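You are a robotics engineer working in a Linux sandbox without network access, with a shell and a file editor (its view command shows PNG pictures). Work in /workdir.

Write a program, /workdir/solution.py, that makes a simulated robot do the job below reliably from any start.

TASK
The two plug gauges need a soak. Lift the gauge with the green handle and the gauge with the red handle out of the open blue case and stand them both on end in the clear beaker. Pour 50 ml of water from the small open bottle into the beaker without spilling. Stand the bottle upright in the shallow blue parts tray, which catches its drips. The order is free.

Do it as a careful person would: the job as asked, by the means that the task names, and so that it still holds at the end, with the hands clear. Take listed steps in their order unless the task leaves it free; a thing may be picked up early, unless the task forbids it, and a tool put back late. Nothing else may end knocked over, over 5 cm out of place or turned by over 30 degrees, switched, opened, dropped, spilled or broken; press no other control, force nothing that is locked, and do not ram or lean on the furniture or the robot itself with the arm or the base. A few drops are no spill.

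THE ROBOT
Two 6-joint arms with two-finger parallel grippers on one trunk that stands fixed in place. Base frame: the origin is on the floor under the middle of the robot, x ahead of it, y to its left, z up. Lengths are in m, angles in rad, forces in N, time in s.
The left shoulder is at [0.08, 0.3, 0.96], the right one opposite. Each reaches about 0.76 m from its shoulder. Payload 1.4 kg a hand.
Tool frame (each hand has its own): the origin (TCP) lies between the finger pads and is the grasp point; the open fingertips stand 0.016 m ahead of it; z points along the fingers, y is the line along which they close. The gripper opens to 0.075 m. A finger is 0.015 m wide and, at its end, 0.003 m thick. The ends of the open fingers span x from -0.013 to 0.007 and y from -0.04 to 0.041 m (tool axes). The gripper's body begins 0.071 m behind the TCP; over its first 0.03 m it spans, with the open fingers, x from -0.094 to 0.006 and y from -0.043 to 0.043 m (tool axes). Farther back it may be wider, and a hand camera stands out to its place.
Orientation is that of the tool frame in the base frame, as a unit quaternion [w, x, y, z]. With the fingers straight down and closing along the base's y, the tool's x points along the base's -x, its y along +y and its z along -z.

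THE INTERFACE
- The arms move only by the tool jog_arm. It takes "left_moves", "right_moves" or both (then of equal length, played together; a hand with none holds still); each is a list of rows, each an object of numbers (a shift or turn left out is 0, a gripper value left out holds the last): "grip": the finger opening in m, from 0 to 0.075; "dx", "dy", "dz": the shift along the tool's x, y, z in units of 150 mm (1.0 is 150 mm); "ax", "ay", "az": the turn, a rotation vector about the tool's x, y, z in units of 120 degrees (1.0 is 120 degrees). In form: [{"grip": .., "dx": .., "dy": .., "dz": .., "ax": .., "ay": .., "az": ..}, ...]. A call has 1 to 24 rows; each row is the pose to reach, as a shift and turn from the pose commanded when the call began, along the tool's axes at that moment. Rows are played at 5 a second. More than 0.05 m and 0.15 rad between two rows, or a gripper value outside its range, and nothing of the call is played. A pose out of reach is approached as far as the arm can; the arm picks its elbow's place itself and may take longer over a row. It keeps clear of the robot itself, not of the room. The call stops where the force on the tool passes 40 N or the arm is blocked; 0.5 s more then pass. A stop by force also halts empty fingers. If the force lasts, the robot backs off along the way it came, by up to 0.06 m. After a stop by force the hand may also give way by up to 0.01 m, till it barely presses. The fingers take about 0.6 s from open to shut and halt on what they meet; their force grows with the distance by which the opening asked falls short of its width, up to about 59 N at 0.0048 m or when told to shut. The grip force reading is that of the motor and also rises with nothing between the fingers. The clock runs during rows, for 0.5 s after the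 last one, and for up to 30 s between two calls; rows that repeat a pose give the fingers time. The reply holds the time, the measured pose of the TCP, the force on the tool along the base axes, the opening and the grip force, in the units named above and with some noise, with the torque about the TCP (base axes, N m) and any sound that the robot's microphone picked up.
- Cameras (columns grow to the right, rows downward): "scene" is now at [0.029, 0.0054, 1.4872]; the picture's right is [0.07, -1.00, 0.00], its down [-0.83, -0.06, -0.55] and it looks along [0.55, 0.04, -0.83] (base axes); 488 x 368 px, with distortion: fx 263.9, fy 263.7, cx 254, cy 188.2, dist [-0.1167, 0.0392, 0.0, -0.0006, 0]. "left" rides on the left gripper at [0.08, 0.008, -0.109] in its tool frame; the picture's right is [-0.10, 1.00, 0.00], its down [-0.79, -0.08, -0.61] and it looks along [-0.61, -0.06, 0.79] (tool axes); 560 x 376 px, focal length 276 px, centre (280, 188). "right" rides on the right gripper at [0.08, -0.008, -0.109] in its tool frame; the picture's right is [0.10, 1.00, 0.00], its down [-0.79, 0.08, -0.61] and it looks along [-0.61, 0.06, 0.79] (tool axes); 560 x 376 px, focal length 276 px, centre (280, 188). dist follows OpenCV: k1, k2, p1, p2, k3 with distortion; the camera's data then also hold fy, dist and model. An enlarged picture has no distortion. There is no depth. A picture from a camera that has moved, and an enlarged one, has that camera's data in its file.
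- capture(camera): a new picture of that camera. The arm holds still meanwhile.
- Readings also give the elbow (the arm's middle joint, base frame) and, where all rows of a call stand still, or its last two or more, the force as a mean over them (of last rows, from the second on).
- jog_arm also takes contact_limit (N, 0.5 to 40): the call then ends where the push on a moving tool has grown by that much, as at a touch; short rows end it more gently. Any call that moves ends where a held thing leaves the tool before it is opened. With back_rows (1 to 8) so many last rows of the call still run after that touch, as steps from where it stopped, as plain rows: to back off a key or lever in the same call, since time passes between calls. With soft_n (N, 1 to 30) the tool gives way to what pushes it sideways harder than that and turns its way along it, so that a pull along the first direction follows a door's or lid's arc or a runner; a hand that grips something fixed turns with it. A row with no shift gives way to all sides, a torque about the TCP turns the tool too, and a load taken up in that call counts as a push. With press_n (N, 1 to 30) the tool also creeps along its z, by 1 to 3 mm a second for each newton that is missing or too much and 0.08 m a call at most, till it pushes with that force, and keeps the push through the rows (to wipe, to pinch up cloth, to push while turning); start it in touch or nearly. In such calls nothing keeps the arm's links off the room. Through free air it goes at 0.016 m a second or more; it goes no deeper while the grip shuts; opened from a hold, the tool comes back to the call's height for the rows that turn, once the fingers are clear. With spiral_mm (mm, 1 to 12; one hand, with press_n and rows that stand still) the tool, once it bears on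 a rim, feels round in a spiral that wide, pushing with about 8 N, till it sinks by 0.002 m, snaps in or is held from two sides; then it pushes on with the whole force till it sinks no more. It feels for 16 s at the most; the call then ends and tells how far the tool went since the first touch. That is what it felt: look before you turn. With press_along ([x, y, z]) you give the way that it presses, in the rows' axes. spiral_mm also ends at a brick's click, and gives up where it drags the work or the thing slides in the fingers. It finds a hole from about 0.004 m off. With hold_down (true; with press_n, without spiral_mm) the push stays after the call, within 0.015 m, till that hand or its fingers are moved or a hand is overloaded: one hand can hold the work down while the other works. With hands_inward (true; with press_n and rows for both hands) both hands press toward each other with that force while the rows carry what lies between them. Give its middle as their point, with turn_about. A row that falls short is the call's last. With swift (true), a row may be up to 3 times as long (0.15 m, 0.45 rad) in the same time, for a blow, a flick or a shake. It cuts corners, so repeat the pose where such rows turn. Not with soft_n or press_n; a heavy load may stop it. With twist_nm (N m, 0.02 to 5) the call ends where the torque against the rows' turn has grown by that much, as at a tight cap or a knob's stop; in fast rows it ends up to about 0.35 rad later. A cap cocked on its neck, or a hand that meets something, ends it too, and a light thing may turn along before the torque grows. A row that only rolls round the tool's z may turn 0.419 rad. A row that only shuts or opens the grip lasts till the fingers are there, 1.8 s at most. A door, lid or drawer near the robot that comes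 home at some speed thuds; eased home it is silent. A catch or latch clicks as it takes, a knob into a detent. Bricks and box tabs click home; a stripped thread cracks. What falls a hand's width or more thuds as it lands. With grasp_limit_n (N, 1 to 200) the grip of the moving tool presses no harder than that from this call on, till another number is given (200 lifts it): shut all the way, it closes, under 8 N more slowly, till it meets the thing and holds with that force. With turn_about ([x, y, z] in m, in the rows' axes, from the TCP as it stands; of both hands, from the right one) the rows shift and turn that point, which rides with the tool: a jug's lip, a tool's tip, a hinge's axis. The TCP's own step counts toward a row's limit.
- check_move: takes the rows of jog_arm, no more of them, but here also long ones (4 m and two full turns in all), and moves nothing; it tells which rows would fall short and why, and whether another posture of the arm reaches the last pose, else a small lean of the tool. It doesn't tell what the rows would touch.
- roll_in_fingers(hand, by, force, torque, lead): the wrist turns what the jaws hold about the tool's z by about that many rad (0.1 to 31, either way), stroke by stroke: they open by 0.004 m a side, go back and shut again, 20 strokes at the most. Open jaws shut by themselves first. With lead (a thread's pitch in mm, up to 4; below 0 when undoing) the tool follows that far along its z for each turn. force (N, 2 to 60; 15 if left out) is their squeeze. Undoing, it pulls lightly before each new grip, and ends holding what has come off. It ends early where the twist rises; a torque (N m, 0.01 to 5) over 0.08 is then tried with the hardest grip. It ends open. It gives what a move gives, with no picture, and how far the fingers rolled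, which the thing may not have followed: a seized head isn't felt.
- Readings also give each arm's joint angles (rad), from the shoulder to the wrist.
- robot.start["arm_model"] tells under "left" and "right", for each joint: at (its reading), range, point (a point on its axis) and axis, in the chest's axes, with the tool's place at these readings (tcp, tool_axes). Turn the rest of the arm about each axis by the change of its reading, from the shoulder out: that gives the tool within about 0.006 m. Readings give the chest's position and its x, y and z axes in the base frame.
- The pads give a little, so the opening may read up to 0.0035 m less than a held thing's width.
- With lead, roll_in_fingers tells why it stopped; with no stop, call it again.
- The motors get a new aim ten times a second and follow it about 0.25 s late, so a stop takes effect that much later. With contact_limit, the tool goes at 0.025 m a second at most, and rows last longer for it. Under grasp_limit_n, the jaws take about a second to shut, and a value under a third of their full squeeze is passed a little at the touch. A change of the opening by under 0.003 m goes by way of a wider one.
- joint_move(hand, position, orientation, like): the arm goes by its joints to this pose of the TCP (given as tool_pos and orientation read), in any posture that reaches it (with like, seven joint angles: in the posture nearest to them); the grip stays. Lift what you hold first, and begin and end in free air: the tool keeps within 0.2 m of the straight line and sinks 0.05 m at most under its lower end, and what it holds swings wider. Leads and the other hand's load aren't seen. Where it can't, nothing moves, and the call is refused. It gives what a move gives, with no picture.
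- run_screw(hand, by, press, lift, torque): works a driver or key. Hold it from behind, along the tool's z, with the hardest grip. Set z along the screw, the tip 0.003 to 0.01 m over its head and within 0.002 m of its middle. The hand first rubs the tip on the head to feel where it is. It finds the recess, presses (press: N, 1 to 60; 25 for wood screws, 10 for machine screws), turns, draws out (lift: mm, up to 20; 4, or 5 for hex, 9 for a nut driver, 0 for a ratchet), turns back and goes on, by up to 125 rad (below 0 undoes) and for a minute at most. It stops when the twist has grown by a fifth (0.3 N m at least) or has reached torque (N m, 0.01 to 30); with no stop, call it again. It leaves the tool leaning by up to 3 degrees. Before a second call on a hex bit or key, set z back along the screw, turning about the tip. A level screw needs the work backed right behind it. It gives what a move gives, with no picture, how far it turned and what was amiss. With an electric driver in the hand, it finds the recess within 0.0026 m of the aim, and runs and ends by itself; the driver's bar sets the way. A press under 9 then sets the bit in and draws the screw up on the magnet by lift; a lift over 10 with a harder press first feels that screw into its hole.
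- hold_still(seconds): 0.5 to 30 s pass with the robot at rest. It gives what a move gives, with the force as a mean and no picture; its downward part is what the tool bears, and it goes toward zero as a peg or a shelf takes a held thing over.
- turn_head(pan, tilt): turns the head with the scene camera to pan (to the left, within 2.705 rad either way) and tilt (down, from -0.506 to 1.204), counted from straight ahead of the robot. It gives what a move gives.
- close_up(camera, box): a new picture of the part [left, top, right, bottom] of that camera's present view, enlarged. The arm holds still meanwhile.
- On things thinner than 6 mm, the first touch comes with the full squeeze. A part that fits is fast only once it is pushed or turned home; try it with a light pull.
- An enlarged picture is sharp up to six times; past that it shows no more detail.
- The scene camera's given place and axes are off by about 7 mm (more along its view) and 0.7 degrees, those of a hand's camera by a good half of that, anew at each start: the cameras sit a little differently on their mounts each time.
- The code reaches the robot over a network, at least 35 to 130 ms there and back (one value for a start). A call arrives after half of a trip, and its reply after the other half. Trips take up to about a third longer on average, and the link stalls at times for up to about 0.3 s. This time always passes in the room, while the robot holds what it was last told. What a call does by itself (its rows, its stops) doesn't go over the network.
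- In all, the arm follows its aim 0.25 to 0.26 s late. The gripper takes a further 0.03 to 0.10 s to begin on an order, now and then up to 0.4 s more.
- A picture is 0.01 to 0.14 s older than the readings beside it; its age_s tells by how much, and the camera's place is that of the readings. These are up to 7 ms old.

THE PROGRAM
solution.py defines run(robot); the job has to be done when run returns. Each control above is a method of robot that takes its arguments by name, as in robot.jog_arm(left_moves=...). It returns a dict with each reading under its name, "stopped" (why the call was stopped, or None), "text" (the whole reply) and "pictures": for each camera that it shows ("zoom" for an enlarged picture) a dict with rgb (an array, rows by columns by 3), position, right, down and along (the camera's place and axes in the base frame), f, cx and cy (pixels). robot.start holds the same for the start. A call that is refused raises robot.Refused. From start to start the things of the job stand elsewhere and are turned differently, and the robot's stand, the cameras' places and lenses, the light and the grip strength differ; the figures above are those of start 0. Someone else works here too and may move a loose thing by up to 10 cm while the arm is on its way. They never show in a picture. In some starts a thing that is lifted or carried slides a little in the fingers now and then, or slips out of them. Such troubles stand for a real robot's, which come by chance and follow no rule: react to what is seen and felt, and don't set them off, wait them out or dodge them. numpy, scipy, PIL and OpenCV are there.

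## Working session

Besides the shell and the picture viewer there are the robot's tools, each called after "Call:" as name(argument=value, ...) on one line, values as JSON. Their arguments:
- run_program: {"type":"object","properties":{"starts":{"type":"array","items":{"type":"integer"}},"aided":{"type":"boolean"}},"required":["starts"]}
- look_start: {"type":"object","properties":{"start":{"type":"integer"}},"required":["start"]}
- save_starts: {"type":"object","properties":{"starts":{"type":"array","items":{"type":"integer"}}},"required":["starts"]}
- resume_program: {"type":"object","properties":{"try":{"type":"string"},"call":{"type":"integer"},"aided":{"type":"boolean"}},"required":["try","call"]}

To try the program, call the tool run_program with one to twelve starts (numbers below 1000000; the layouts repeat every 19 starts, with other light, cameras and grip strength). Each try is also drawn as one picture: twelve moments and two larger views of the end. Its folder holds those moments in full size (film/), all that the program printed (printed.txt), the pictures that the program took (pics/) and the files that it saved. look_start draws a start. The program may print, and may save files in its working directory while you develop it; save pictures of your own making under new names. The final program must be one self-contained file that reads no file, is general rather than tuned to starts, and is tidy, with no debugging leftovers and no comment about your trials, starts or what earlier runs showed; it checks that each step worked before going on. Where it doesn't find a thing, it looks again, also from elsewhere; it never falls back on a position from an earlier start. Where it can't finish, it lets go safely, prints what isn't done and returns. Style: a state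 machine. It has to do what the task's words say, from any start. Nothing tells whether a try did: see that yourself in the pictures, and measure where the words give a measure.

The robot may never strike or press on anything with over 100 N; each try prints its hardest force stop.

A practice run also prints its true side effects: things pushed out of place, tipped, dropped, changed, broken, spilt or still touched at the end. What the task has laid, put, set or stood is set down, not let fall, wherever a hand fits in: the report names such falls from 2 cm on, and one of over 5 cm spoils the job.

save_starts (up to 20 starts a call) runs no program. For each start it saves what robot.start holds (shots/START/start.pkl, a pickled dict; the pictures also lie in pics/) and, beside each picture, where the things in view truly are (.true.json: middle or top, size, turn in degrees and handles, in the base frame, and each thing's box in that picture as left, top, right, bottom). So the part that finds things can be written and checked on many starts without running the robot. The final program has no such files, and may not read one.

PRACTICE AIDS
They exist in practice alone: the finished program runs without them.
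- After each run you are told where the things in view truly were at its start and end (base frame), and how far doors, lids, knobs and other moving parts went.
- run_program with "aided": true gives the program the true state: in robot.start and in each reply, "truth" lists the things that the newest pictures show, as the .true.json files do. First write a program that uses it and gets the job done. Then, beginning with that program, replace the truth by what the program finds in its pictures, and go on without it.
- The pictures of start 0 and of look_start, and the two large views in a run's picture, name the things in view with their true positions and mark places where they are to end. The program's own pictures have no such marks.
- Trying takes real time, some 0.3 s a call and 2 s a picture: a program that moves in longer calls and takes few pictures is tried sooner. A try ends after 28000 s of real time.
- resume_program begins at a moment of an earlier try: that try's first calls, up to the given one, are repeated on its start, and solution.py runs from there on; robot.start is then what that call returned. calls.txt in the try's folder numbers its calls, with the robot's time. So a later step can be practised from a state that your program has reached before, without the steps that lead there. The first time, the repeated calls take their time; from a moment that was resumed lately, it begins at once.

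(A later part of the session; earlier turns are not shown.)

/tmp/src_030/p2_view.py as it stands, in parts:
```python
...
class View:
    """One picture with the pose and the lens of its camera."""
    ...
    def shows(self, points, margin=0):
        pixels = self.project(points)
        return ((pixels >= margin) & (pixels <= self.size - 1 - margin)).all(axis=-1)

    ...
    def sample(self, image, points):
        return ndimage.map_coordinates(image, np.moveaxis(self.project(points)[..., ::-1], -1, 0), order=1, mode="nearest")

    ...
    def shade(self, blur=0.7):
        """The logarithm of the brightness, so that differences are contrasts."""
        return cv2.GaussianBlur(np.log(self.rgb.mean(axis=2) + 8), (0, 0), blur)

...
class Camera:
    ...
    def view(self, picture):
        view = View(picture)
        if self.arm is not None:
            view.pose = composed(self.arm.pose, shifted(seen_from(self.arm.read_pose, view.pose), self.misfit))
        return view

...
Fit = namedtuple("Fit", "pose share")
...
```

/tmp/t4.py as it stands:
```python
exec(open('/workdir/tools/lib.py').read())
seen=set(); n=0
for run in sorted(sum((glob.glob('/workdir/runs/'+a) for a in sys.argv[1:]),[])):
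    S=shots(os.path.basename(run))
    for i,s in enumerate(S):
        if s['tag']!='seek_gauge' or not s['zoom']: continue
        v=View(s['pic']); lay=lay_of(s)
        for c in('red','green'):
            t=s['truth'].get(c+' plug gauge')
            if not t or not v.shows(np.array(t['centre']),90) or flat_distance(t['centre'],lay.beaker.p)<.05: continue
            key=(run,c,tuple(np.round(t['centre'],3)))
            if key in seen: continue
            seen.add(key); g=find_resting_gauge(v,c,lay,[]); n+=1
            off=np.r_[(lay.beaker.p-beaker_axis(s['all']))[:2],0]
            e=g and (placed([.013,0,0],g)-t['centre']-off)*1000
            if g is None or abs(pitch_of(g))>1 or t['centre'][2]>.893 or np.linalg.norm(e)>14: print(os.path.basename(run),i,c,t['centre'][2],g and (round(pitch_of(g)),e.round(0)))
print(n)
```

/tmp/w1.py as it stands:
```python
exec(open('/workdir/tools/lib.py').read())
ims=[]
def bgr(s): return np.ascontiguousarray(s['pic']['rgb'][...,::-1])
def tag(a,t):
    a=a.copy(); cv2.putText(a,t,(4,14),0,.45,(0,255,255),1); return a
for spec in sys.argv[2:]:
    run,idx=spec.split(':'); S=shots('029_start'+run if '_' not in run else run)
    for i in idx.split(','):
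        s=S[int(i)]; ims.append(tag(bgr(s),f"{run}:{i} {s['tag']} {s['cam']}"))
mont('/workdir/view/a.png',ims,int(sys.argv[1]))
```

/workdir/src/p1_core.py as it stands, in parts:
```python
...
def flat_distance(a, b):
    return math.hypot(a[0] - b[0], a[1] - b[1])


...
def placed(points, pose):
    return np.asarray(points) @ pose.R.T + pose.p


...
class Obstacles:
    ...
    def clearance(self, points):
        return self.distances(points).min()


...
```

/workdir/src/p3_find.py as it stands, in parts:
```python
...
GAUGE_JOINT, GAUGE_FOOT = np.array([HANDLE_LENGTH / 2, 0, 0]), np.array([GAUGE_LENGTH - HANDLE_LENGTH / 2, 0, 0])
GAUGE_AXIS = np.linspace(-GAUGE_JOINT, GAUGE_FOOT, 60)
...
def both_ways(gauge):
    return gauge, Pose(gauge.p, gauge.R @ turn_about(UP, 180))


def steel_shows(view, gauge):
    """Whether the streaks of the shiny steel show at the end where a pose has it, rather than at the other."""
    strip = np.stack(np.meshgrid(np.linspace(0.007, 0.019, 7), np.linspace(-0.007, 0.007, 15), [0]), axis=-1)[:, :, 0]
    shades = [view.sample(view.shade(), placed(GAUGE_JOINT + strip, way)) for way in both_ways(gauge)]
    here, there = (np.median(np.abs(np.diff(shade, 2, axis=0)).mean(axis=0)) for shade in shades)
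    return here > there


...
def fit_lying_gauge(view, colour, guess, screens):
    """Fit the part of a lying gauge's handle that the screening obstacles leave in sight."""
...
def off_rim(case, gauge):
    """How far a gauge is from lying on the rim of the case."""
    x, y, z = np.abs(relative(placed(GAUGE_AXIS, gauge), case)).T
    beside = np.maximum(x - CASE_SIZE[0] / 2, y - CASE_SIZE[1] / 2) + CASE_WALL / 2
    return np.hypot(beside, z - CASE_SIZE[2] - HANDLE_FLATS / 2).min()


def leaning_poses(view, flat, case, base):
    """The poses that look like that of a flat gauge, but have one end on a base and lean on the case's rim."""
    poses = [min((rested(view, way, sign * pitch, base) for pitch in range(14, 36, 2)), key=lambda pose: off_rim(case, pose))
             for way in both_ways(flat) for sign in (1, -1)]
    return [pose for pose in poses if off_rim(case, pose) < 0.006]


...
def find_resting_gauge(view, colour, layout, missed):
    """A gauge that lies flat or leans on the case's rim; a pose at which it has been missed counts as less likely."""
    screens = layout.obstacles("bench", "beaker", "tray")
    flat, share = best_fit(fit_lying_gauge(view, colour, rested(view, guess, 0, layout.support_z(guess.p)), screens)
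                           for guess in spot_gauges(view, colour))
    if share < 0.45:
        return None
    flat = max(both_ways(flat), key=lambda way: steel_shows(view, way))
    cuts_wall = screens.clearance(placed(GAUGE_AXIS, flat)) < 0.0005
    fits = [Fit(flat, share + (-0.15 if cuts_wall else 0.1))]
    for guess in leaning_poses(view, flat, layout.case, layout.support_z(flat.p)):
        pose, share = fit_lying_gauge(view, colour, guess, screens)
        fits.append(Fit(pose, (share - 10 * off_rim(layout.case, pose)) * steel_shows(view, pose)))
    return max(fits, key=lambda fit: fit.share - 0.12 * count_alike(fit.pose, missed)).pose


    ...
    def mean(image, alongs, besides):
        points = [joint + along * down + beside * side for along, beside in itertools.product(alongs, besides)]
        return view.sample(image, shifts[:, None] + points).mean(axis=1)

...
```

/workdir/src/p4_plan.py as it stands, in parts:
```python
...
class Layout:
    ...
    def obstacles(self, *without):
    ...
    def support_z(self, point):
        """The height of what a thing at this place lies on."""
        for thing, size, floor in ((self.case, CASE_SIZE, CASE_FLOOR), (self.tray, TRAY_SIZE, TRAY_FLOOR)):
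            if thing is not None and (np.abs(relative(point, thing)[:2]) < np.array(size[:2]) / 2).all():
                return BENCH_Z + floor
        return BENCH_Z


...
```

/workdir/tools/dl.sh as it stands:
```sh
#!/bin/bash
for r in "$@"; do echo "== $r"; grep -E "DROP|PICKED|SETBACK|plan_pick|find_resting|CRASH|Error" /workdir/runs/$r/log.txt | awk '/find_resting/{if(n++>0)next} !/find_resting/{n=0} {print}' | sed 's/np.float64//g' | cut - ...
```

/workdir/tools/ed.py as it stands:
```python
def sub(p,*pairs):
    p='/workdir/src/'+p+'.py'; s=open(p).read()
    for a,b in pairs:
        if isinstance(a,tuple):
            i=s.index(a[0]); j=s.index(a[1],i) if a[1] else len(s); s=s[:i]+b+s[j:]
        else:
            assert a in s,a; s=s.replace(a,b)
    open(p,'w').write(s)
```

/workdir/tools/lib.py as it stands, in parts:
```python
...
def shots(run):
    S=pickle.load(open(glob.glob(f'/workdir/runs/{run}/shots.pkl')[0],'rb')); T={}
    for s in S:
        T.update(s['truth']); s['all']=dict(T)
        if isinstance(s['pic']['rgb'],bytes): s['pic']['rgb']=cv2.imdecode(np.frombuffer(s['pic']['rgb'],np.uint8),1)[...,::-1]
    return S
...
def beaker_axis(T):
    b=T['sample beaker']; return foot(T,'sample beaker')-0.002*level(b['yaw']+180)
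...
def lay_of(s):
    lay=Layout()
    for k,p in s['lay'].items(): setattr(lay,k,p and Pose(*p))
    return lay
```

Call:
run_program(starts=[1,6,7,16], aided=true)

```text
start 1: the program ran to its end; ended at 617 s after 440 calls; force stops 0; side effects: plug gauge red on the floor; picture: runs/031_start1/film.png
truly, at the start (base frame, m): green plug gauge middle [0.541, -0.15, 0.89], turned 180.0 degrees; sample beaker middle [0.46, 0.067, 0.927], turned -81.0 degrees; red plug gauge middle [0.491, -0.15, 0.89], turned 180.0 degrees; small water bottle middle [0.579, 0.091, 0.95], turned -14.0 degrees; parts tray top [0.43, 0.208, 0.884], turned 173.0 degrees; blue parts tray middle [0.43, 0.208, 0.889], turned 173.0 degrees; water bottle cap middle [0.45, 0.45, 0.887], turned -180.0 degrees; gauge case catch middle [0.449, -0.128, 0.905], slid to 0.022 (shut 0.0, open 0.022); blue gauge case middle [0.519, -0.15, 0.894], turned -180.0 degrees; gauge case lid middle [0.606, -0.151, 0.971], turned to 105.0 degrees (shut 0.0, open 105.0); belt speed dial middle [0.545, 0.59, 0.946], turned to 0.0 degrees (shut -90.0, open 90.0)
truly, at the end (base frame, m): green plug gauge middle [0.478, -0.362, 0.886], turned -115.0 degrees; sample beaker middle [0.46, 0.067, 0.927], turned -81.0 degrees; red plug gauge middle [0.335, -0.372, 0.006], turned -168.0 degrees; small water bottle middle [0.579, 0.091, 0.95], turned -14.0 degrees; parts tray top [0.43, 0.208, 0.884], turned 173.0 degrees; belt emergency stop middle [0.455, 0.59, 0.961], slid to 0.0 (shut 0.0, open 0.008); water bottle cap middle [0.45, 0.45, 0.887], turned -180.0 degrees; belt speed dial middle [0.545, 0.59, 0.946], turned to 0.0 degrees (shut -90.0, open 90.0); blue parts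 tray middle [0.43, 0.208, 0.889], turned 173.0 degrees; right lane switch middle [0.545, 0.685, 0.943], turned to 0.0 degrees (shut -45.0, open 45.0)
truly, parts that move: gauge case catch slides from 0 (shut) to 22 (open) mm: 22 at the start, 21.5 to 22 on the way, 22 at the end; gauge case lid turns from 0 (shut) to 105 (open) degrees: 105 at the start, 104.9 to 105 on the way, 105 at the end; belt speed dial turns from -90 (shut) to 90 (open) degrees: 0 at the start, 0 to 0 on the way, 0 at the end; belt emergency stop slides from 0 (shut) to 8 (open) mm: 0 at the start, 0 to 0 on the way, 0 at the end; right lane switch turns from -45 (shut) to 45 (open) degrees: 0 at the start, 0 to 0 on the way, 0 at the end
Setback in 'stand the red gauge': the gauge is not where it was
Setback in 'stand the red gauge': the red gauge is not to be seen
Setback in 'stand the red gauge': the red gauge is not to be seen
Setback in 'stand the red gauge': the red gauge is not to be seen
Setback in 'stand the red gauge': the red gauge is not to be seen
50 ml are in the beaker. The job is done.

start 6: the program ran to its end; ended at 463 s after 309 calls; force stops 0; side effects: none; picture: runs/031_start6/film.png
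truly, at the start (base frame, m): green plug gauge middle [0.541, -0.15, 0.89], turned 180.0 degrees; sample beaker middle [0.464, -0.003, 0.927], turned 51.0 degrees; red plug gauge middle [0.491, -0.15, 0.89], turned 180.0 degrees; small water bottle middle [0.566, 0.224, 0.95], turned -175.0 degrees; parts tray top [0.423, 0.177, 0.884], turned 171.0 degrees; blue parts tray middle [0.423, 0.177, 0.889], turned 171.0 degrees; gauge case catch middle [0.449, -0.128, 0.905], slid to 0.022 (shut 0.0, open 0.022); blue gauge case middle [0.519, -0.15, 0.894], turned -180.0 degrees; belt emergency stop middle [0.455, 0.59, 0.961], slid to 0.0 (shut 0.0, open 0.008); gauge case lid middle [0.606, -0.151, 0.971], turned to 105.0 degrees (shut 0.0, open 105.0); belt speed dial middle [0.545, 0.59, 0.946], turned to 0.0 degrees (shut -90.0, open 90.0)
truly, at the end (base frame, m): green plug gauge middle [0.557, -0.149, 0.89], turned 169.0 degrees; sample beaker middle [0.464, -0.003, 0.927], turned 51.0 degrees; red plug gauge middle [0.504, -0.326, 0.886], turned 160.0 degrees; small water bottle middle [0.566, 0.224, 0.95], turned -175.0 degrees; parts tray top [0.423, 0.177, 0.884], turned 171.0 degrees; belt emergency stop middle [0.455, 0.59, 0.961], slid to 0.0 (shut 0.0, open 0.008); water bottle cap middle [0.45, 0.45, 0.887], turned -180.0 degrees; belt speed dial middle [0.545, 0.59, 0.946], turned to 0.0 degrees (shut -90.0, open 90.0); blue parts tray middle [0.423, 0.177, 0.889], turned 171.0 degrees; right lane switch middle [0.545, 0.685, 0.943], turned to 0.0 degrees (shut -45.0, open 45.0)
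truly, parts that move: gauge case catch slides from 0 (shut) to 22 (open) mm: 22 at the start, 22 to 22 on the way, 22 at the end; belt emergency stop slides from 0 (shut) to 8 (open) mm: 0 at the start, 0 to 0 on the way, 0 at the end; gauge case lid turns from 0 (shut) to 105 (open) degrees: 105 at the start, 105 to 105 on the way, 105 at the end; belt speed dial turns from -90 (shut) to 90 (open) degrees: 0 at the start, 0 to 0 on the way, 0 at the end; right lane switch turns from -45 (shut) to 45 (open) degrees: 0 at the start, 0 to 0 on the way, 0 at the end
50 ml are in the beaker. The job is done.

start 7: the program ran to its end; ended at 593 s after 360 calls; force stops 0; side effects: none; picture: runs/031_start7/film.png
truly, at the start (base frame, m): green plug gauge middle [0.541, -0.15, 0.89], turned 180.0 degrees; sample beaker middle [0.514, 0.028, 0.927], turned -173.0 degrees; red plug gauge middle [0.491, -0.15, 0.89], turned 180.0 degrees; small water bottle middle [0.608, 0.267, 0.95], turned -166.0 degrees; parts tray top [0.435, 0.218, 0.884], turned 84.0 degrees; blue parts tray middle [0.435, 0.218, 0.889], turned 84.0 degrees; water bottle cap middle [0.45, 0.45, 0.887], turned -180.0 degrees; gauge case catch middle [0.449, -0.128, 0.905], slid to 0.022 (shut 0.0, open 0.022); blue gauge case middle [0.519, -0.15, 0.894], turned -180.0 degrees; gauge case lid middle [0.606, -0.151, 0.971], turned to 105.0 degrees (shut 0.0, open 105.0); belt speed dial middle [0.545, 0.59, 0.946], turned to 0.0 degrees (shut -90.0, open 90.0)
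truly, at the end (base frame, m): green plug gauge middle [0.484, -0.112, 0.89], turned -15.0 degrees; sample beaker middle [0.514, 0.028, 0.927], turned -173.0 degrees; red plug gauge middle [0.545, -0.192, 0.89], turned 100.0 degrees; small water bottle middle [0.608, 0.267, 0.95], turned -166.0 degrees; parts tray top [0.435, 0.218, 0.884], turned 84.0 degrees; belt emergency stop middle [0.455, 0.59, 0.961], slid to 0.0 (shut 0.0, open 0.008); water bottle cap middle [0.45, 0.45, 0.887], turned -180.0 degrees; belt speed dial middle [0.545, 0.59, 0.946], turned to 0.0 degrees (shut -90.0, open 90.0); blue parts tray middle [0.435, 0.218, 0.889], turned 84.0 degrees; right lane switch middle [0.545, 0.685, 0.943], turned to 0.0 degrees (shut -45.0, open 45.0); gauge case catch middle [0.457, -0.127, 0.905], slid to 0.022 (shut 0.0, open 0.022)
truly, parts that move: gauge case catch slides from 0 (shut) to 22 (open) mm: 22 at the start, 22 to 22 on the way, 22 at the end; gauge case lid turns from 0 (shut) to 105 (open) degrees: 105 at the start, 104.9 to 105 on the way, 105 at the end; belt speed dial turns from -90 (shut) to 90 (open) degrees: 0 at the start, 0 to 0 on the way, 0 at the end; right lane switch turns from -45 (shut) to 45 (open) degrees: 0 at the start, 0 to 0 on the way, 0 at the end; belt emergency stop slides from 0 (shut) to 8 (open) mm: 0 at the start, 0 to 0 on the way, 0 at the end
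Setback in 'stand the red gauge': the right arm stopped short: stopped in row 1 (right hand): the held thing left the tool; the commanded pose is now the measured one
Setback in 'stand the red gauge': no way to the gauge is clear
Setback in 'stand the red gauge': no way to the gauge is clear
Setback in 'stand the red gauge': no way to the gauge is clear
Setback in 'stand the red gauge': no way to the gauge is clear
Setback in 'stand the green gauge': the fingers missed the gauge's handle
Setback in 'stand the green gauge': the fingers missed the gauge's handle
Setback in 'stand the green gauge': the fingers missed the gauge's handle
Setback in 'stand the green gauge': the fingers missed the gauge's handle
50 ml are in the beaker. Not done: stand the red gauge, stand the green gauge.

start 16: the program ran to its end; ended at 508 s after 351 calls; force stops 0; side effects: none; picture: runs/031_start16/film.png
truly, at the start (base frame, m): green plug gauge middle [0.541, -0.2, 0.89], turned 180.0 degrees; sample beaker middle [0.554, -0.009, 0.927], turned -134.0 degrees; red plug gauge middle [0.491, -0.2, 0.89], turned 180.0 degrees; small water bottle middle [0.569, 0.278, 0.95], turned -98.0 degrees; parts tray top [0.529, 0.147, 0.884], turned -11.0 degrees; gauge case catch middle [0.449, -0.178, 0.905], slid to 0.022 (shut 0.0, open 0.022); blue gauge case middle [0.519, -0.2, 0.894], turned -180.0 degrees; blue parts tray middle [0.529, 0.147, 0.889], turned -11.0 degrees; gauge case lid middle [0.606, -0.201, 0.971], turned to 105.0 degrees (shut 0.0, open 105.0); right lane switch middle [0.545, 0.635, 0.943], turned to 0.0 degrees (shut -45.0, open 45.0)
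truly, at the end (base frame, m): green plug gauge middle [0.555, -0.198, 0.89], turned -162.0 degrees; sample beaker middle [0.554, -0.009, 0.927], turned -134.0 degrees; red plug gauge middle [0.48, -0.389, 0.886], turned -22.0 degrees; small water bottle middle [0.569, 0.278, 0.95], turned -98.0 degrees; parts tray top [0.529, 0.147, 0.884], turned -11.0 degrees; belt emergency stop middle [0.455, 0.54, 0.961], slid to 0.0 (shut 0.0, open 0.008); water bottle cap middle [0.45, 0.4, 0.887], turned -180.0 degrees; belt speed dial middle [0.545, 0.54, 0.946], turned to 0.0 degrees (shut -90.0, open 90.0); right lane switch middle [0.545, 0.635, 0.943], turned to 0.0 degrees (shut -45.0, open 45.0); left lane switch middle [0.545, 0.715, 0.943], turned to 0.0 degrees (shut -45.0, open 45.0); gauge case catch middle [0.46, -0.178, 0.905], slid to 0.022 (shut 0.0, open 0.022)
truly, parts that move: gauge case catch slides from 0 (shut) to 22 (open) mm: 22 at the start, 22 to 22 on the way, 22 at the end; gauge case lid turns from 0 (shut) to 105 (open) degrees: 105 at the start, 104.7 to 105 on the way, 104.9 at the end; right lane switch turns from -45 (shut) to 45 (open) degrees: 0 at the start, 0 to 0 on the way, 0 at the end; belt emergency stop slides from 0 (shut) to 8 (open) mm: 0 at the start, 0 to 0 on the way, 0 at the end; belt speed dial turns from -90 (shut) to 90 (open) degrees: 0 at the start, 0 to 0 on the way, 0 at the end; left lane switch turns from -45 (shut) to 45 (open) degrees: 0 at the start, 0 to 0 on the way, 0 at the end
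Setback in 'stand the red gauge': the fingers missed the gauge's handle
50 ml are in the beaker. The job is done.
```

```bash
cd /workdir && tools/dl.sh 031_start1 031_start6 031_start7 031_start16
```

```text
== 031_start1
[10 19s] find_resting_gauge red in case [-28.4  12.2   9.7] -90 pitch 0 est-true [ 2.8 -1.3 -0.3]
[11 19s] plan_pick (0.02, -12, 0, -1, 0) (0.053, 0.035, 0.029)
[15 57s] PICKED after 0 setbacks
[15 63s] DROP 1 case tool [ 0.4547 -0.1201  0.9504]
[21 68s] find_resting_gauge red in case [ 8.4 19.1  9.7] -87 pitch 0 est-true [ 2.3 -0.7 -0.3]
[22 68s] plan_pick (-0.012, 0, 18, -1, -0.007) (0.035, 0.035, 0.029)
[26 114s] PICKED after 0 setbacks
[26 122s] DROP 2 case tool [ 0.4374 -0.096   0.945 ]
[32 128s] find_resting_gauge red in case [-110.7   42.8    6.2] -125 pitch 0 est-true [ 1.6 -0.4  0.2]
[33 128s] plan_pick (0.02, 0, 9, 1, 0) (0.053, 0.035, 0.029)
[37 168s] PICKED after 0 setbacks
[37 177s] DROP 3 case tool [ 0.5317 -0.2468  0.9425]
[43 184s] find_resting_gauge red in case [ 12.6 -59.6  22.6] -111 pitch 30 est-true [ 3.7 -0.4 -1.9]
[44 184s] plan_pick (-0.012, -12, 9, 1, 0) (0.053, 0.035, 0.029)
[47 212s] SETBACK the gauge is not where it was
[53 220s] find_resting_gauge red in case [  9.9 -58.5  25.8] 79 pitch -20 est-true [ 7.3 23.2 -9.6]
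[54 220s] plan_pick (0.005, 0, -9, 1, 0) (0.035, 0.035, 0.029)
[58 264s] PICKED after 1 setbacks
[58 270s] DROP 4 case tool [ 0.4973 -0.1375  0.9335]
[64 276s] find_resting_gauge red in case [-30.3  -6.9   9.7] -96 pitch 0 est-true [ 3.  -1.1 -0.3]
[65 276s] plan_pick (0.02, -12, 0, 1, 0) (0.053, 0.035, 0.023)
[69 317s] PICKED after 0 setbacks
[69 324s] DROP 5 case tool [ 0.4505 -0.1705  0.9419]
[75 331s] find_resting_gauge red in case [-91.2 -15.    6.2] -138 pitch 0 est-true [2.9 0.2 0.2]
[76 331s] plan_pick (0.02, -12, 0, 1, 0) (0.053, 0.035, 0.029)
[80 369s] PICKED after 0 setbacks
[80 375s] DROP 6 case tool [ 0.4489 -0.1921  0.9416]
[88 380s] find_resting_gauge None
[96 410s] SETBACK the red gauge is not to be seen
[104 412s] find_resting_gauge None
[113 440s] SETBACK the red gauge is not to be seen
[119 443s] find_resting_gauge None
[131 473s] SETBACK the red gauge is not to be seen
[139 475s] find_resting_gauge None
[148 503s] SETBACK the red gauge is not to be seen
[154 506s] find_resting_gauge green in case [26.6 17.2  9.7] -86 pitch 0 est-true [ 3.  -0.6 -0.3]
[154 506s] plan_pick (0.02, 0, 9, -1, 0) (0.053, 0.035, 0.029)
[158 539s] PICKED after 0 setbacks
[158 546s] DROP 7 case tool [ 0.4613 -0.1822  0.9389]
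[164 551s] find_resting_gauge green in case [-23.2 -15.2   9.7] 132 pitch 0 est-true [-14.6  18.7  -0.3]
[164 551s] plan_pick (0.005, 0, -9, 1, 0) (0.053, 0.035, 0.029)
[168 588s] PICKED after 0 setbacks
== 031_start6
[10 20s] find_resting_gauge red in case [-29.1  12.5   9.7] -90 pitch 0 est-true [ 2.  -1.9 -0.3]
[11 20s] plan_pick (0.02, -12, 0, -1, 0) (0.053, 0.035, 0.029)
[15 59s] PICKED after 0 setbacks
[15 66s] DROP 1 case tool [ 0.4927 -0.2058  0.9414]
[21 71s] find_resting_gauge red in case [-29.9 -31.1  18.1] -92 pitch 20 est-true [ 1.1 -0.6  0.5]
[22 71s] plan_pick (0.02, -12, 0, -1, 0) (0.035, 0.035, 0.029)
[25 110s] PICKED after 0 setbacks
[25 117s] DROP 2 case tool [ 0.5058 -0.1982  0.9372]
[31 122s] find_resting_gauge red in case [-16.2 -22.9   9.7] -113 pitch 0 est-true [ 1.4 -1.5 -0.3]
[32 122s] plan_pick (0.02, -12, 0, 1, 0) (0.053, 0.035, 0.029)
[36 169s] PICKED after 0 setbacks
[36 176s] DROP 3 lay tool [ 0.5029 -0.319   0.9587]
[42 182s] find_resting_gauge red in case [ -21.9 -137.9    6.2] -105 pitch 0 est-true [ 2.  -1.6  0.2]
[43 182s] plan_pick (0.005, 0, 0, -1, 0) (0.035, 0.035, 0.029)
[46 218s] PICKED after 0 setbacks
[46 225s] DROP 4 case tool [ 0.47   -0.1725  0.9522]
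[52 230s] find_resting_gauge red in case [-26.8 -25.3   9.7] -74 pitch 0 est-true [ 2.1 -1.9 -0.3]
[53 230s] plan_pick (0.02, -12, 9, 1, 0) (0.053, 0.035, 0.029)
[57 270s] PICKED after 0 setbacks
[57 276s] DROP 5 case tool [ 0.5439 -0.1769  0.9409]
[63 285s] find_resting_gauge red in case [-21.9 -25.5   9.7] -80 pitch 0 est-true [ 1.8 -2.  -0.3]
[64 285s] plan_pick (0.005, 0, 9, -1, 0) (0.053, 0.035, 0.029)
[68 329s] PICKED after 0 setbacks
[68 339s] DROP 6 lay tool [ 0.5008 -0.3367  0.9578]
[74 344s] find_resting_gauge red in case [ -47.9 -215.5    6.2] -6 pitch 0 est-true [ 2.1 -1.9  0.2]
[75 344s] plan_pick (0.005, 12, 0, -1, 0) (0.035, 0.035, 0.029)
[79 378s] PICKED after 0 setbacks
[79 387s] DROP 7 case tool [ 0.4831 -0.1323  0.9545]
[85 392s] find_resting_gauge red in case [-30.   -4.7   9.7] 30 pitch 0 est-true [ 2.7  0.2 -0.3]
[86 392s] plan_pick (0.02, 12, 0, -1, 0) (0.035, 0.035, 0.029)
[89 429s] PICKED after 0 setbacks
== 031_start7
[10 19s] find_resting_gauge red in case [-28.4  11.8   9.7] -91 pitch 0 est-true [-1.9 -3.2 -0.3]
[11 19s] plan_pick (0.02, -12, 0, -1, 0) (0.053, 0.035, 0.029)
[15 58s] PICKED after 0 setbacks
[15 64s] DROP 1 case tool [ 0.4703 -0.1694  0.9408]
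[21 69s] find_resting_gauge red in case [-10.7  -9.5   9.7] -120 pitch 0 est-true [-2.6 -2.7 -0.3]
[22 69s] plan_pick (0.005, -12, 9, 1, 0) (0.053, 0.035, 0.029)
[26 110s] PICKED after 0 setbacks
[32 122s] find_resting_gauge red in case [-40.3  14.2   9.7] -88 pitch 0 est-true [-2.7 -3.4 -0.3]
[33 122s] plan_pick (0.02, -12, 0, -1, 0.004) (0.053, 0.035, 0.029)
[37 166s] PICKED after 1 setbacks
[37 173s] DROP 3 case tool [ 0.4954 -0.1951  0.9403]
[43 178s] find_resting_gauge red in case [-21.8 -30.5  17.6] -111 pitch 18 est-true [-2.9 -1.8 -0.4]
[44 178s] plan_pick (0.005, -12, 9, 1, 0) (0.053, 0.035, 0.029)
[49 221s] PICKED after 0 setbacks
[49 229s] DROP 4 case tool [ 0.5375 -0.1526  0.941 ]
[55 235s] find_resting_gauge red in case [-11.4   5.3   9.7] -101 pitch 0 est-true [-2.1 -3.8 -0.3]
[56 235s] plan_pick (0.02, -12, 0, -1, 0) (0.053, 0.035, 0.029)
[60 272s] PICKED after 0 setbacks
[60 280s] DROP 5 case tool [ 0.543  -0.2228  0.9546]
[66 285s] find_resting_gauge red in case [ 39.  -41.2   9.7] -171 pitch 0 est-true [ 5.  -2.7 -1.3]
[67 285s] SETBACK no way to the gauge is clear
[73 304s] find_resting_gauge red in case [ 39.1 -41.2   9.7] -171 pitch 0 est-true [ 5.1 -2.7 -1.3]
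[74 304s] SETBACK no way to the gauge is clear
[80 326s] find_resting_gauge red in case [ 39.  -41.2   9.7] -171 pitch 0 est-true [ 5.  -2.7 -1.3]
[81 326s] SETBACK no way to the gauge is clear
[87 346s] find_resting_gauge red in case [ 39.1 -41.2   9.7] -171 pitch 0 est-true [ 5.1 -2.7 -1.3]
[88 346s] SETBACK no way to the gauge is clear
[94 366s] find_resting_gauge green in case [23.  16.8  9.7] -96 pitch 0 est-true [-0.3 -3.3 -0.3]
[95 366s] plan_pick (0.005, -12, 9, -1, 0) (0.053, 0.035, 0.029)
[99 400s] PICKED after 0 setbacks
[99 406s] DROP 6 case tool [ 0.5394 -0.1109  0.9489]
[105 412s] find_resting_gauge green in case [-61.4  54.3  34. ] -76 pitch -30 est-true [-14.1   4.6  17.5]
[106 412s] plan_pick (-0.012, 0, 9, -1, 0) (0.035, 0.035, 0.029)
[108 450s] SETBACK the fingers missed the gauge's handle
[114 457s] find_resting_gauge green in case [-44.   49.4   9.7] -104 pitch 0 est-true [-2.1 -1.8 -0.3]
[115 457s] plan_pick (-0.012, -12, 9, 1, 0.013) (0.053, 0.035, 0.029)
[118 492s] SETBACK the fingers missed the gauge's handle
[124 500s] find_resting_gauge green in case [-61.6  55.5  38.1] -75 pitch -34 est-true [-16.5   7.   20.9]
[125 500s] plan_pick (-0.012, 0, 9, -1, 0) (0.035, 0.035, 0.029)
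[127 534s] SETBACK the fingers missed the gauge's handle
[133 542s] find_resting_gauge green in case [-40.2  49.5   9.7] -108 pitch 0 est-true [-1.2 -1.4 -0.3]
[134 542s] plan_pick (0.005, -12, 9, 1, 0.013) (0.053, 0.035, 0.029)
[138 580s] SETBACK the fingers missed the gauge's handle
== 031_start16
[10 19s] find_resting_gauge red in case [-28.4  12.3   9.7] -90 pitch 0 est-true [ 0.1 -4.7 -0.3]
[11 19s] plan_pick (0.02, -12, 0, -1, 0) (0.053, 0.035, 0.029)
[15 56s] PICKED after 0 setbacks
[15 62s] DROP 1 case tool [ 0.519  -0.2091  0.947 ]
[21 66s] find_resting_gauge red in case [0.7 7.8 9.7] -79 pitch 0 est-true [ 0.8 -4.3 -0.3]
[22 66s] plan_pick (-0.012, 0, 18, -1, -0.004) (0.053, 0.035, 0.029)
[26 110s] PICKED after 0 setbacks
[26 118s] DROP 2 case tool [ 0.5281 -0.1181  0.936 ]
[32 123s] find_resting_gauge red in case [16.2 51.8  9.7] -115 pitch 0 est-true [ 10.   -8.2 -12.3]
[33 123s] plan_pick (0.02, -12, 9, 1, -0.013) (0.053, 0.035, 0.029)
[36 166s] SETBACK the fingers missed the gauge's handle
[42 176s] find_resting_gauge red in case [ 4.7 54.6 26. ] -92 pitch -20 est-true [ 0.7 -3.8 -0.5]
[43 176s] plan_pick (0.005, 0, 9, -1, 0) (0.035, 0.035, 0.029)
[47 220s] PICKED after 1 setbacks
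[47 227s] DROP 3 case tool [ 0.5339 -0.2193  0.9329]
[53 232s] find_resting_gauge red in case [-29.2 -28.4   9.7] -56 pitch 0 est-true [ 1.1 -4.8 -0.3]
[54 232s] plan_pick (0.005, 12, 0, -1, 0) (0.053, 0.035, 0.029)
[58 271s] PICKED after 0 setbacks
[58 280s] DROP 4 lay tool [ 0.4787 -0.3975  0.9539]
[64 284s] find_resting_gauge red in case [ -53.8 -226.5    6.2] 48 pitch 0 est-true [-0.1 -7.2  0.2]
[65 284s] plan_pick (-0.0245, 34, 0, 1, 0) (0.035, 0.035, 0.029)
[69 318s] PICKED after 0 setbacks
[69 325s] DROP 5 case tool [ 0.4977 -0.2761  0.9474]
[75 330s] find_resting_gauge red in case [-34.7  -8.9   9.7] 48 pitch 0 est-true [ 0.9 -2.9 -0.3]
[76 330s] plan_pick (0.02, 12, 0, -1, 0) (0.053, 0.035, 0.029)
[80 372s] PICKED after 0 setbacks
[80 378s] DROP 6 case tool [ 0.4812 -0.267   0.9487]
[86 383s] find_resting_gauge red in case [-36.8 -62.7  27.3] 24 pitch -22 est-true [-1.4 -4.7  0.4]
[87 383s] plan_pick (0.02, 12, -9, -1, 0.004) (0.053, 0.035, 0.029)
[92 426s] PICKED after 0 setbacks
[92 432s] DROP 7 case tool [ 0.4998 -0.2525  0.9321]
[98 438s] find_resting_gauge red in case [-32.6 -29.2   9.7] 38 pitch 0 est-true [ 1.  -3.5 -0.3]
[99 438s] plan_pick (0.02, 12, 0, -1, 0) (0.053, 0.035, 0.029)
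[103 479s] PICKED after 0 setbacks
```

```bash
cd /workdir && awk '/DROP 6/{f=1} f' runs/031_start7/log.txt | grep -v -E "inspect_beaker|fit_foot_ring|== survey|== recover|plan_slant" | cut -c1-190; python /tmp/w1.py 3 031_start7:104,107,113,116,117,123,132,137,141
```

```text
[99 406s] DROP 6 case tool [ 0.5394 -0.1109  0.9489]
[103 412s] == seek_gauge stand the green gauge
[105 412s] find_resting_gauge green in case [-61.4  54.3  34. ] -76 pitch -30 est-true [-14.1   4.6  17.5]
[106 412s] find_resting_gauge red in case [ 33.4 -39.9   9.7] -171 pitch 0 est-true [-0.7 -2.7 -0.3]
[106 412s] == grip_gauge stand the green gauge
[106 412s] plan_pick (-0.012, 0, 9, -1, 0) (0.035, 0.035, 0.029)
[108 436s] fit_near_gauge [ -1.8  -0.4 -10.2] -91.4
[108 440s] set_gap right 0.0307 short [-0.4  0.2 -1.5] beaker [0.512  0.0278]
[108 448s] lower_till_touch True at [ 0.4754 -0.0789  0.9293] lag -0.0 pressing [0.2 0.8 9. ] steps [1.3 4.4 3.4 2.  0.6 0.2 0.1]
[108 450s] squeeze right 0.0 short [0.3 1.3 1.9]
[108 450s] SETBACK the fingers missed the gauge's handle
[112 457s] == seek_gauge stand the green gauge
[114 457s] find_resting_gauge green in case [-44.   49.4   9.7] -104 pitch 0 est-true [-2.1 -1.8 -0.3]
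[115 457s] find_resting_gauge red in case [ 33.3 -39.9   9.7] -171 pitch 0 est-true [-1.  -2.8 -0.3]
[115 457s] == grip_gauge stand the green gauge
[115 457s] plan_pick (-0.012, -12, 9, 1, 0.013) (0.053, 0.035, 0.029)
[117 482s] fit_near_gauge [-11.5   9.4  -2.7] -100.9
[118 483s] fit_near_gauge [-1.6 -1.8  1. ] -101.1
[118 486s] set_gap right 0.0291 short [-1.6 -0.8  3.4] beaker [0.512  0.0278]
[118 490s] lower_till_touch True at [ 0.4955 -0.0863  0.9173] lag 7.8 pressing [-0.8 -0.4 16.2] steps [0.3 0.2 0.1]
[118 492s] squeeze right 0.0003 short [ 1.4  0.3 14.6]
[118 492s] SETBACK the fingers missed the gauge's handle
[122 500s] == seek_gauge stand the green gauge
[124 500s] find_resting_gauge green in case [-61.6  55.5  38.1] -75 pitch -34 est-true [-16.5   7.   20.9]
[125 500s] find_resting_gauge red in case [ 33.3 -40.    9.7] -171 pitch 0 est-true [-1.  -2.8 -0.3]
[125 500s] == grip_gauge stand the green gauge
[125 500s] plan_pick (-0.012, 0, 9, -1, 0) (0.035, 0.035, 0.029)
[127 521s] fit_near_gauge [-0.9  1.5 -5.7] -92.7
[127 524s] set_gap right 0.0289 short [-1.9 -2.  -3. ] beaker [0.512  0.0278]
[127 533s] lower_till_touch True at [ 0.4787 -0.0789  0.9299] lag -1.8 pressing [ 0.  -0.8  4.7] steps [3.1 1.4 3.1 3.9 2.7 0.1 0.1]
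[127 534s] squeeze right 0.0001 short [ 0.3 -1.7  2.8]
[127 534s] SETBACK the fingers missed the gauge's handle
[131 542s] == seek_gauge stand the green gauge
[133 542s] find_resting_gauge green in case [-40.2  49.5   9.7] -108 pitch 0 est-true [-1.2 -1.4 -0.3]
[134 542s] find_resting_gauge red in case [ 33.4 -39.9   9.7] -171 pitch 0 est-true [-0.4 -2.9 -0.3]
[134 542s] == grip_gauge stand the green gauge
[134 542s] plan_pick (0.005, -12, 9, 1, 0.013) (0.053, 0.035, 0.029)
[136 564s] fit_near_gauge [-10.4  17.7 -17.3] -105.5
[137 568s] fit_near_gauge [-3.1 -9.9 -0.5] -104.7
[138 572s] fit_near_gauge [ 1.5  5.4 -6.2] -105.5
[138 574s] set_gap right 0.0288 short [3.9 0.6 4.9] beaker [0.512  0.0278]
[138 578s] lower_till_touch True at [ 0.5014 -0.0972  0.917 ] lag 7.6 pressing [ 3.6  0.2 15.9] steps [0.3 0.2 0.2]
[138 580s] squeeze right 0.0 short [ 2.  -0.7  1.6]
[138 580s] SETBACK the fingers missed the gauge's handle
[142 588s] == finish look round
```

View /workdir/view/a.png

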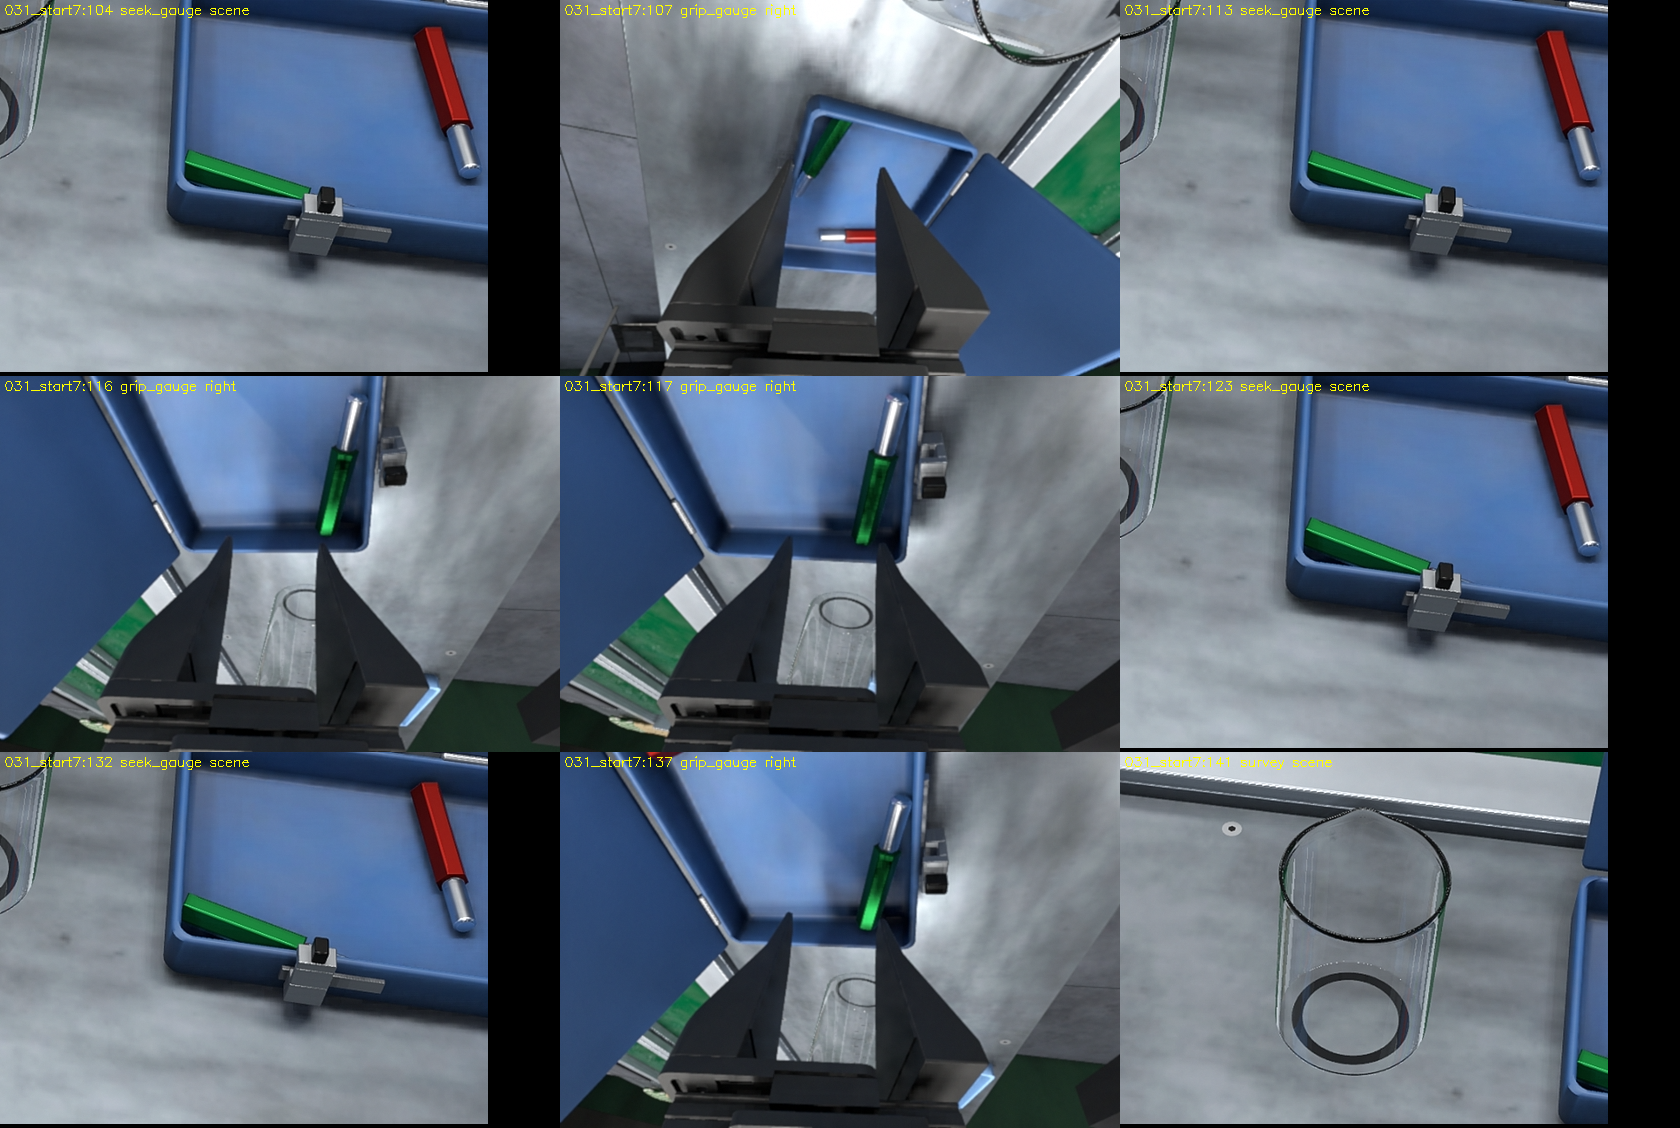

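```bash
cd /workdir && cat > /tmp/e4.py <<'EOF'
exec(open('/workdir/tools/ed.py').read())
sub('p3_find',
(('    cuts_wall = screens','    return max(fits, key=lambda fit: fit.share - 0.12'),'''    fits = [Fit(flat, share + 0.1 - 0.25 * cuts(flat, 0.0005))]
    for guess in leaning_poses(view, flat, layout.case, layout.support_z(flat.p)):
        pose, share = fit_lying_gauge(view, colour, guess, screens)
        share -= 10 * off_rim(layout.case, pose) + 0.25 * cuts(pose, 0.003)
        fits.append(Fit(pose, share * steel_shows(view, pose)))
'''),
('''    screens = layout.obstacles("bench", "beaker", "tray")
    flat, share''','''    def cuts(gauge, radius):
        return screens.clearance(placed(GAUGE_AXIS, gauge)) < radius

    screens = layout.obstacles("bench", "beaker", "tray")
    flat, share'''))
EOF
python /tmp/e4.py; sed -i 's/g=find_resting_gauge(v,c,lay,\[\]); n+=1/g=find_resting_gauge(v,c,lay,[]); n+=1; scr=lay.obstacles("bench","beaker","tray")/; s/e.round(0)))/e.round(0),round(1000*scr.clearance(placed(GAUGE_AXIS,g)),1)))/' /tmp/t4.py; python /tmp/t4.py '03[01]_*'
```

```text
030_start1 64 red 0.903 (20, array([ 3., -1.,  0.]), np.float64(4.7))
030_start1 111 red 0.903 (20, array([ 3., -1.,  0.]), np.float64(5.1))
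030_start1 122 red 0.903 (20, array([ 3., -1.,  1.]), np.float64(5.7))
030_start1 132 red 0.902 (20, array([ 3., -1., -1.]), np.float64(5.8))
030_start16 54 red 0.914 (0, array([ 26., -23., -28.]), np.float64(2.2))
030_start6 30 red 0.903 (22, array([ 1., -3.,  1.]), np.float64(6.2))
030_start6 41 red 0.903 (20, array([ 2., -3., -0.]), np.float64(4.4))
030_start6 52 red 0.903 (0, array([ 12.,  -7., -13.]), np.float64(-2.4))
030_start7 31 red 0.902 (20, array([-4., -2.,  1.]), np.float64(6.4))
030_start7 49 red 0.902 (-22, array([-4.,  6.,  2.]), np.float64(4.8))
030_start7 72 red 0.903 (22, array([ 2., -1., -3.]), np.float64(5.9))
031_start1 42 red 0.911 (30, array([ 4., -0., -2.]), np.float64(4.6))
031_start1 163 green 0.89 (0, array([-15.,  19.,  -0.]), np.float64(1.8))
031_start16 31 red 0.902 (0, array([ 10.,  -8., -12.]), np.float64(0.7))
031_start16 41 red 0.902 (0, array([ 10.,  -9., -12.]), np.float64(2.2))
031_start16 85 red 0.902 (-22, array([-1., -5.,  0.]), np.float64(8.8))
031_start6 20 red 0.902 (20, array([ 1., -1.,  1.]), np.float64(6.4))
031_start7 42 red 0.902 (18, array([-3., -2., -0.]), np.float64(5.3))
145
```

```bash
cd /workdir && python /tmp/w1.py 3 031_start1:163,165,166,42,45,46; cat > /tmp/t6.py <<'EOF'
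exec(open('/workdir/tools/lib.py').read())
def streaks(view,gauge):
    strip = np.stack(np.meshgrid(np.linspace(0.007, 0.019, 7), np.linspace(-0.007, 0.007, 15), [0]), axis=-1)[:, :, 0]
    shades = [view.sample(view.shade(), placed(GAUGE_JOINT + strip, way)) for way in both_ways(gauge)]
    return [np.median(np.abs(np.diff(shade, 2, axis=0)).mean(axis=0)) for shade in shades]
seen=set(); R=[]
for run in sorted(sum((glob.glob('/workdir/runs/'+a) for a in sys.argv[1:]),[])):
    S=shots(os.path.basename(run))
    for i,s in enumerate(S):
        if s['tag']!='seek_gauge' or not s['zoom']: continue
        v=View(s['pic']); lay=lay_of(s)
        for c in('red','green'):
            t=s['truth'].get(c+' plug gauge')
            if not t or not v.shows(np.array(t['centre']),90) or flat_distance(t['centre'],lay.beaker.p)<.05: continue
            key=(run,c,tuple(np.round(t['centre'],3)))
            if key in seen: continue
            seen.add(key); g=find_resting_gauge(v,c,lay,[])
            if g is None: continue
            off=np.r_[(lay.beaker.p-beaker_axis(s['all']))[:2],0]
            g=min(both_ways(g),key=lambda g:flat_distance(placed([.013,0,0],g),t['centre']+off))
            a,b=streaks(v,g); R.append((a/b,a,b,os.path.basename(run),i,c,lay.support_z(g.p)))
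R.sort(); print(len(R)); [print('%.2f %.3f %.3f'%r[:3],*r[3:]) for r in R[:16]]
print('bench'); [print('%.2f %.3f %.3f'%r[:3],*r[3:]) for r in [r for r in R if r[-1]==.88][:6]]
EOF
python /tmp/t6.py '03[01]_*' '02[89]_*'
```

```text
225
0.03 0.005 0.152 029_start48 87 red 0.88
0.04 0.004 0.102 029_start48 96 red 0.88
0.98 0.362 0.368 031_start1 163 green 0.8835
1.02 0.150 0.148 030_start6 41 red 0.8835
1.03 0.166 0.161 031_start1 42 red 0.8835
1.05 0.143 0.135 030_start6 52 red 0.8835
1.13 0.151 0.134 030_start6 30 red 0.8835
1.62 0.146 0.090 030_start16 54 red 0.88
1.77 0.250 0.141 031_start16 52 red 0.8835
2.32 0.201 0.087 031_start7 20 red 0.8835
2.55 0.161 0.063 030_start6 20 red 0.8835
2.59 0.134 0.052 029_start53 215 red 0.88
2.67 0.148 0.055 031_start6 51 red 0.8835
2.94 0.173 0.059 031_start16 41 green 0.8835
2.96 0.216 0.073 030_start7 72 red 0.8835
3.06 0.211 0.069 031_start1 74 red 0.88
bench
0.03 0.005 0.152 029_start48 87 red 0.88
0.04 0.004 0.102 029_start48 96 red 0.88
1.62 0.146 0.090 030_start16 54 red 0.88
2.59 0.134 0.052 029_start53 215 red 0.88
3.06 0.211 0.069 031_start1 74 red 0.88
5.32 0.398 0.075 030_start1 110 green 0.88
```

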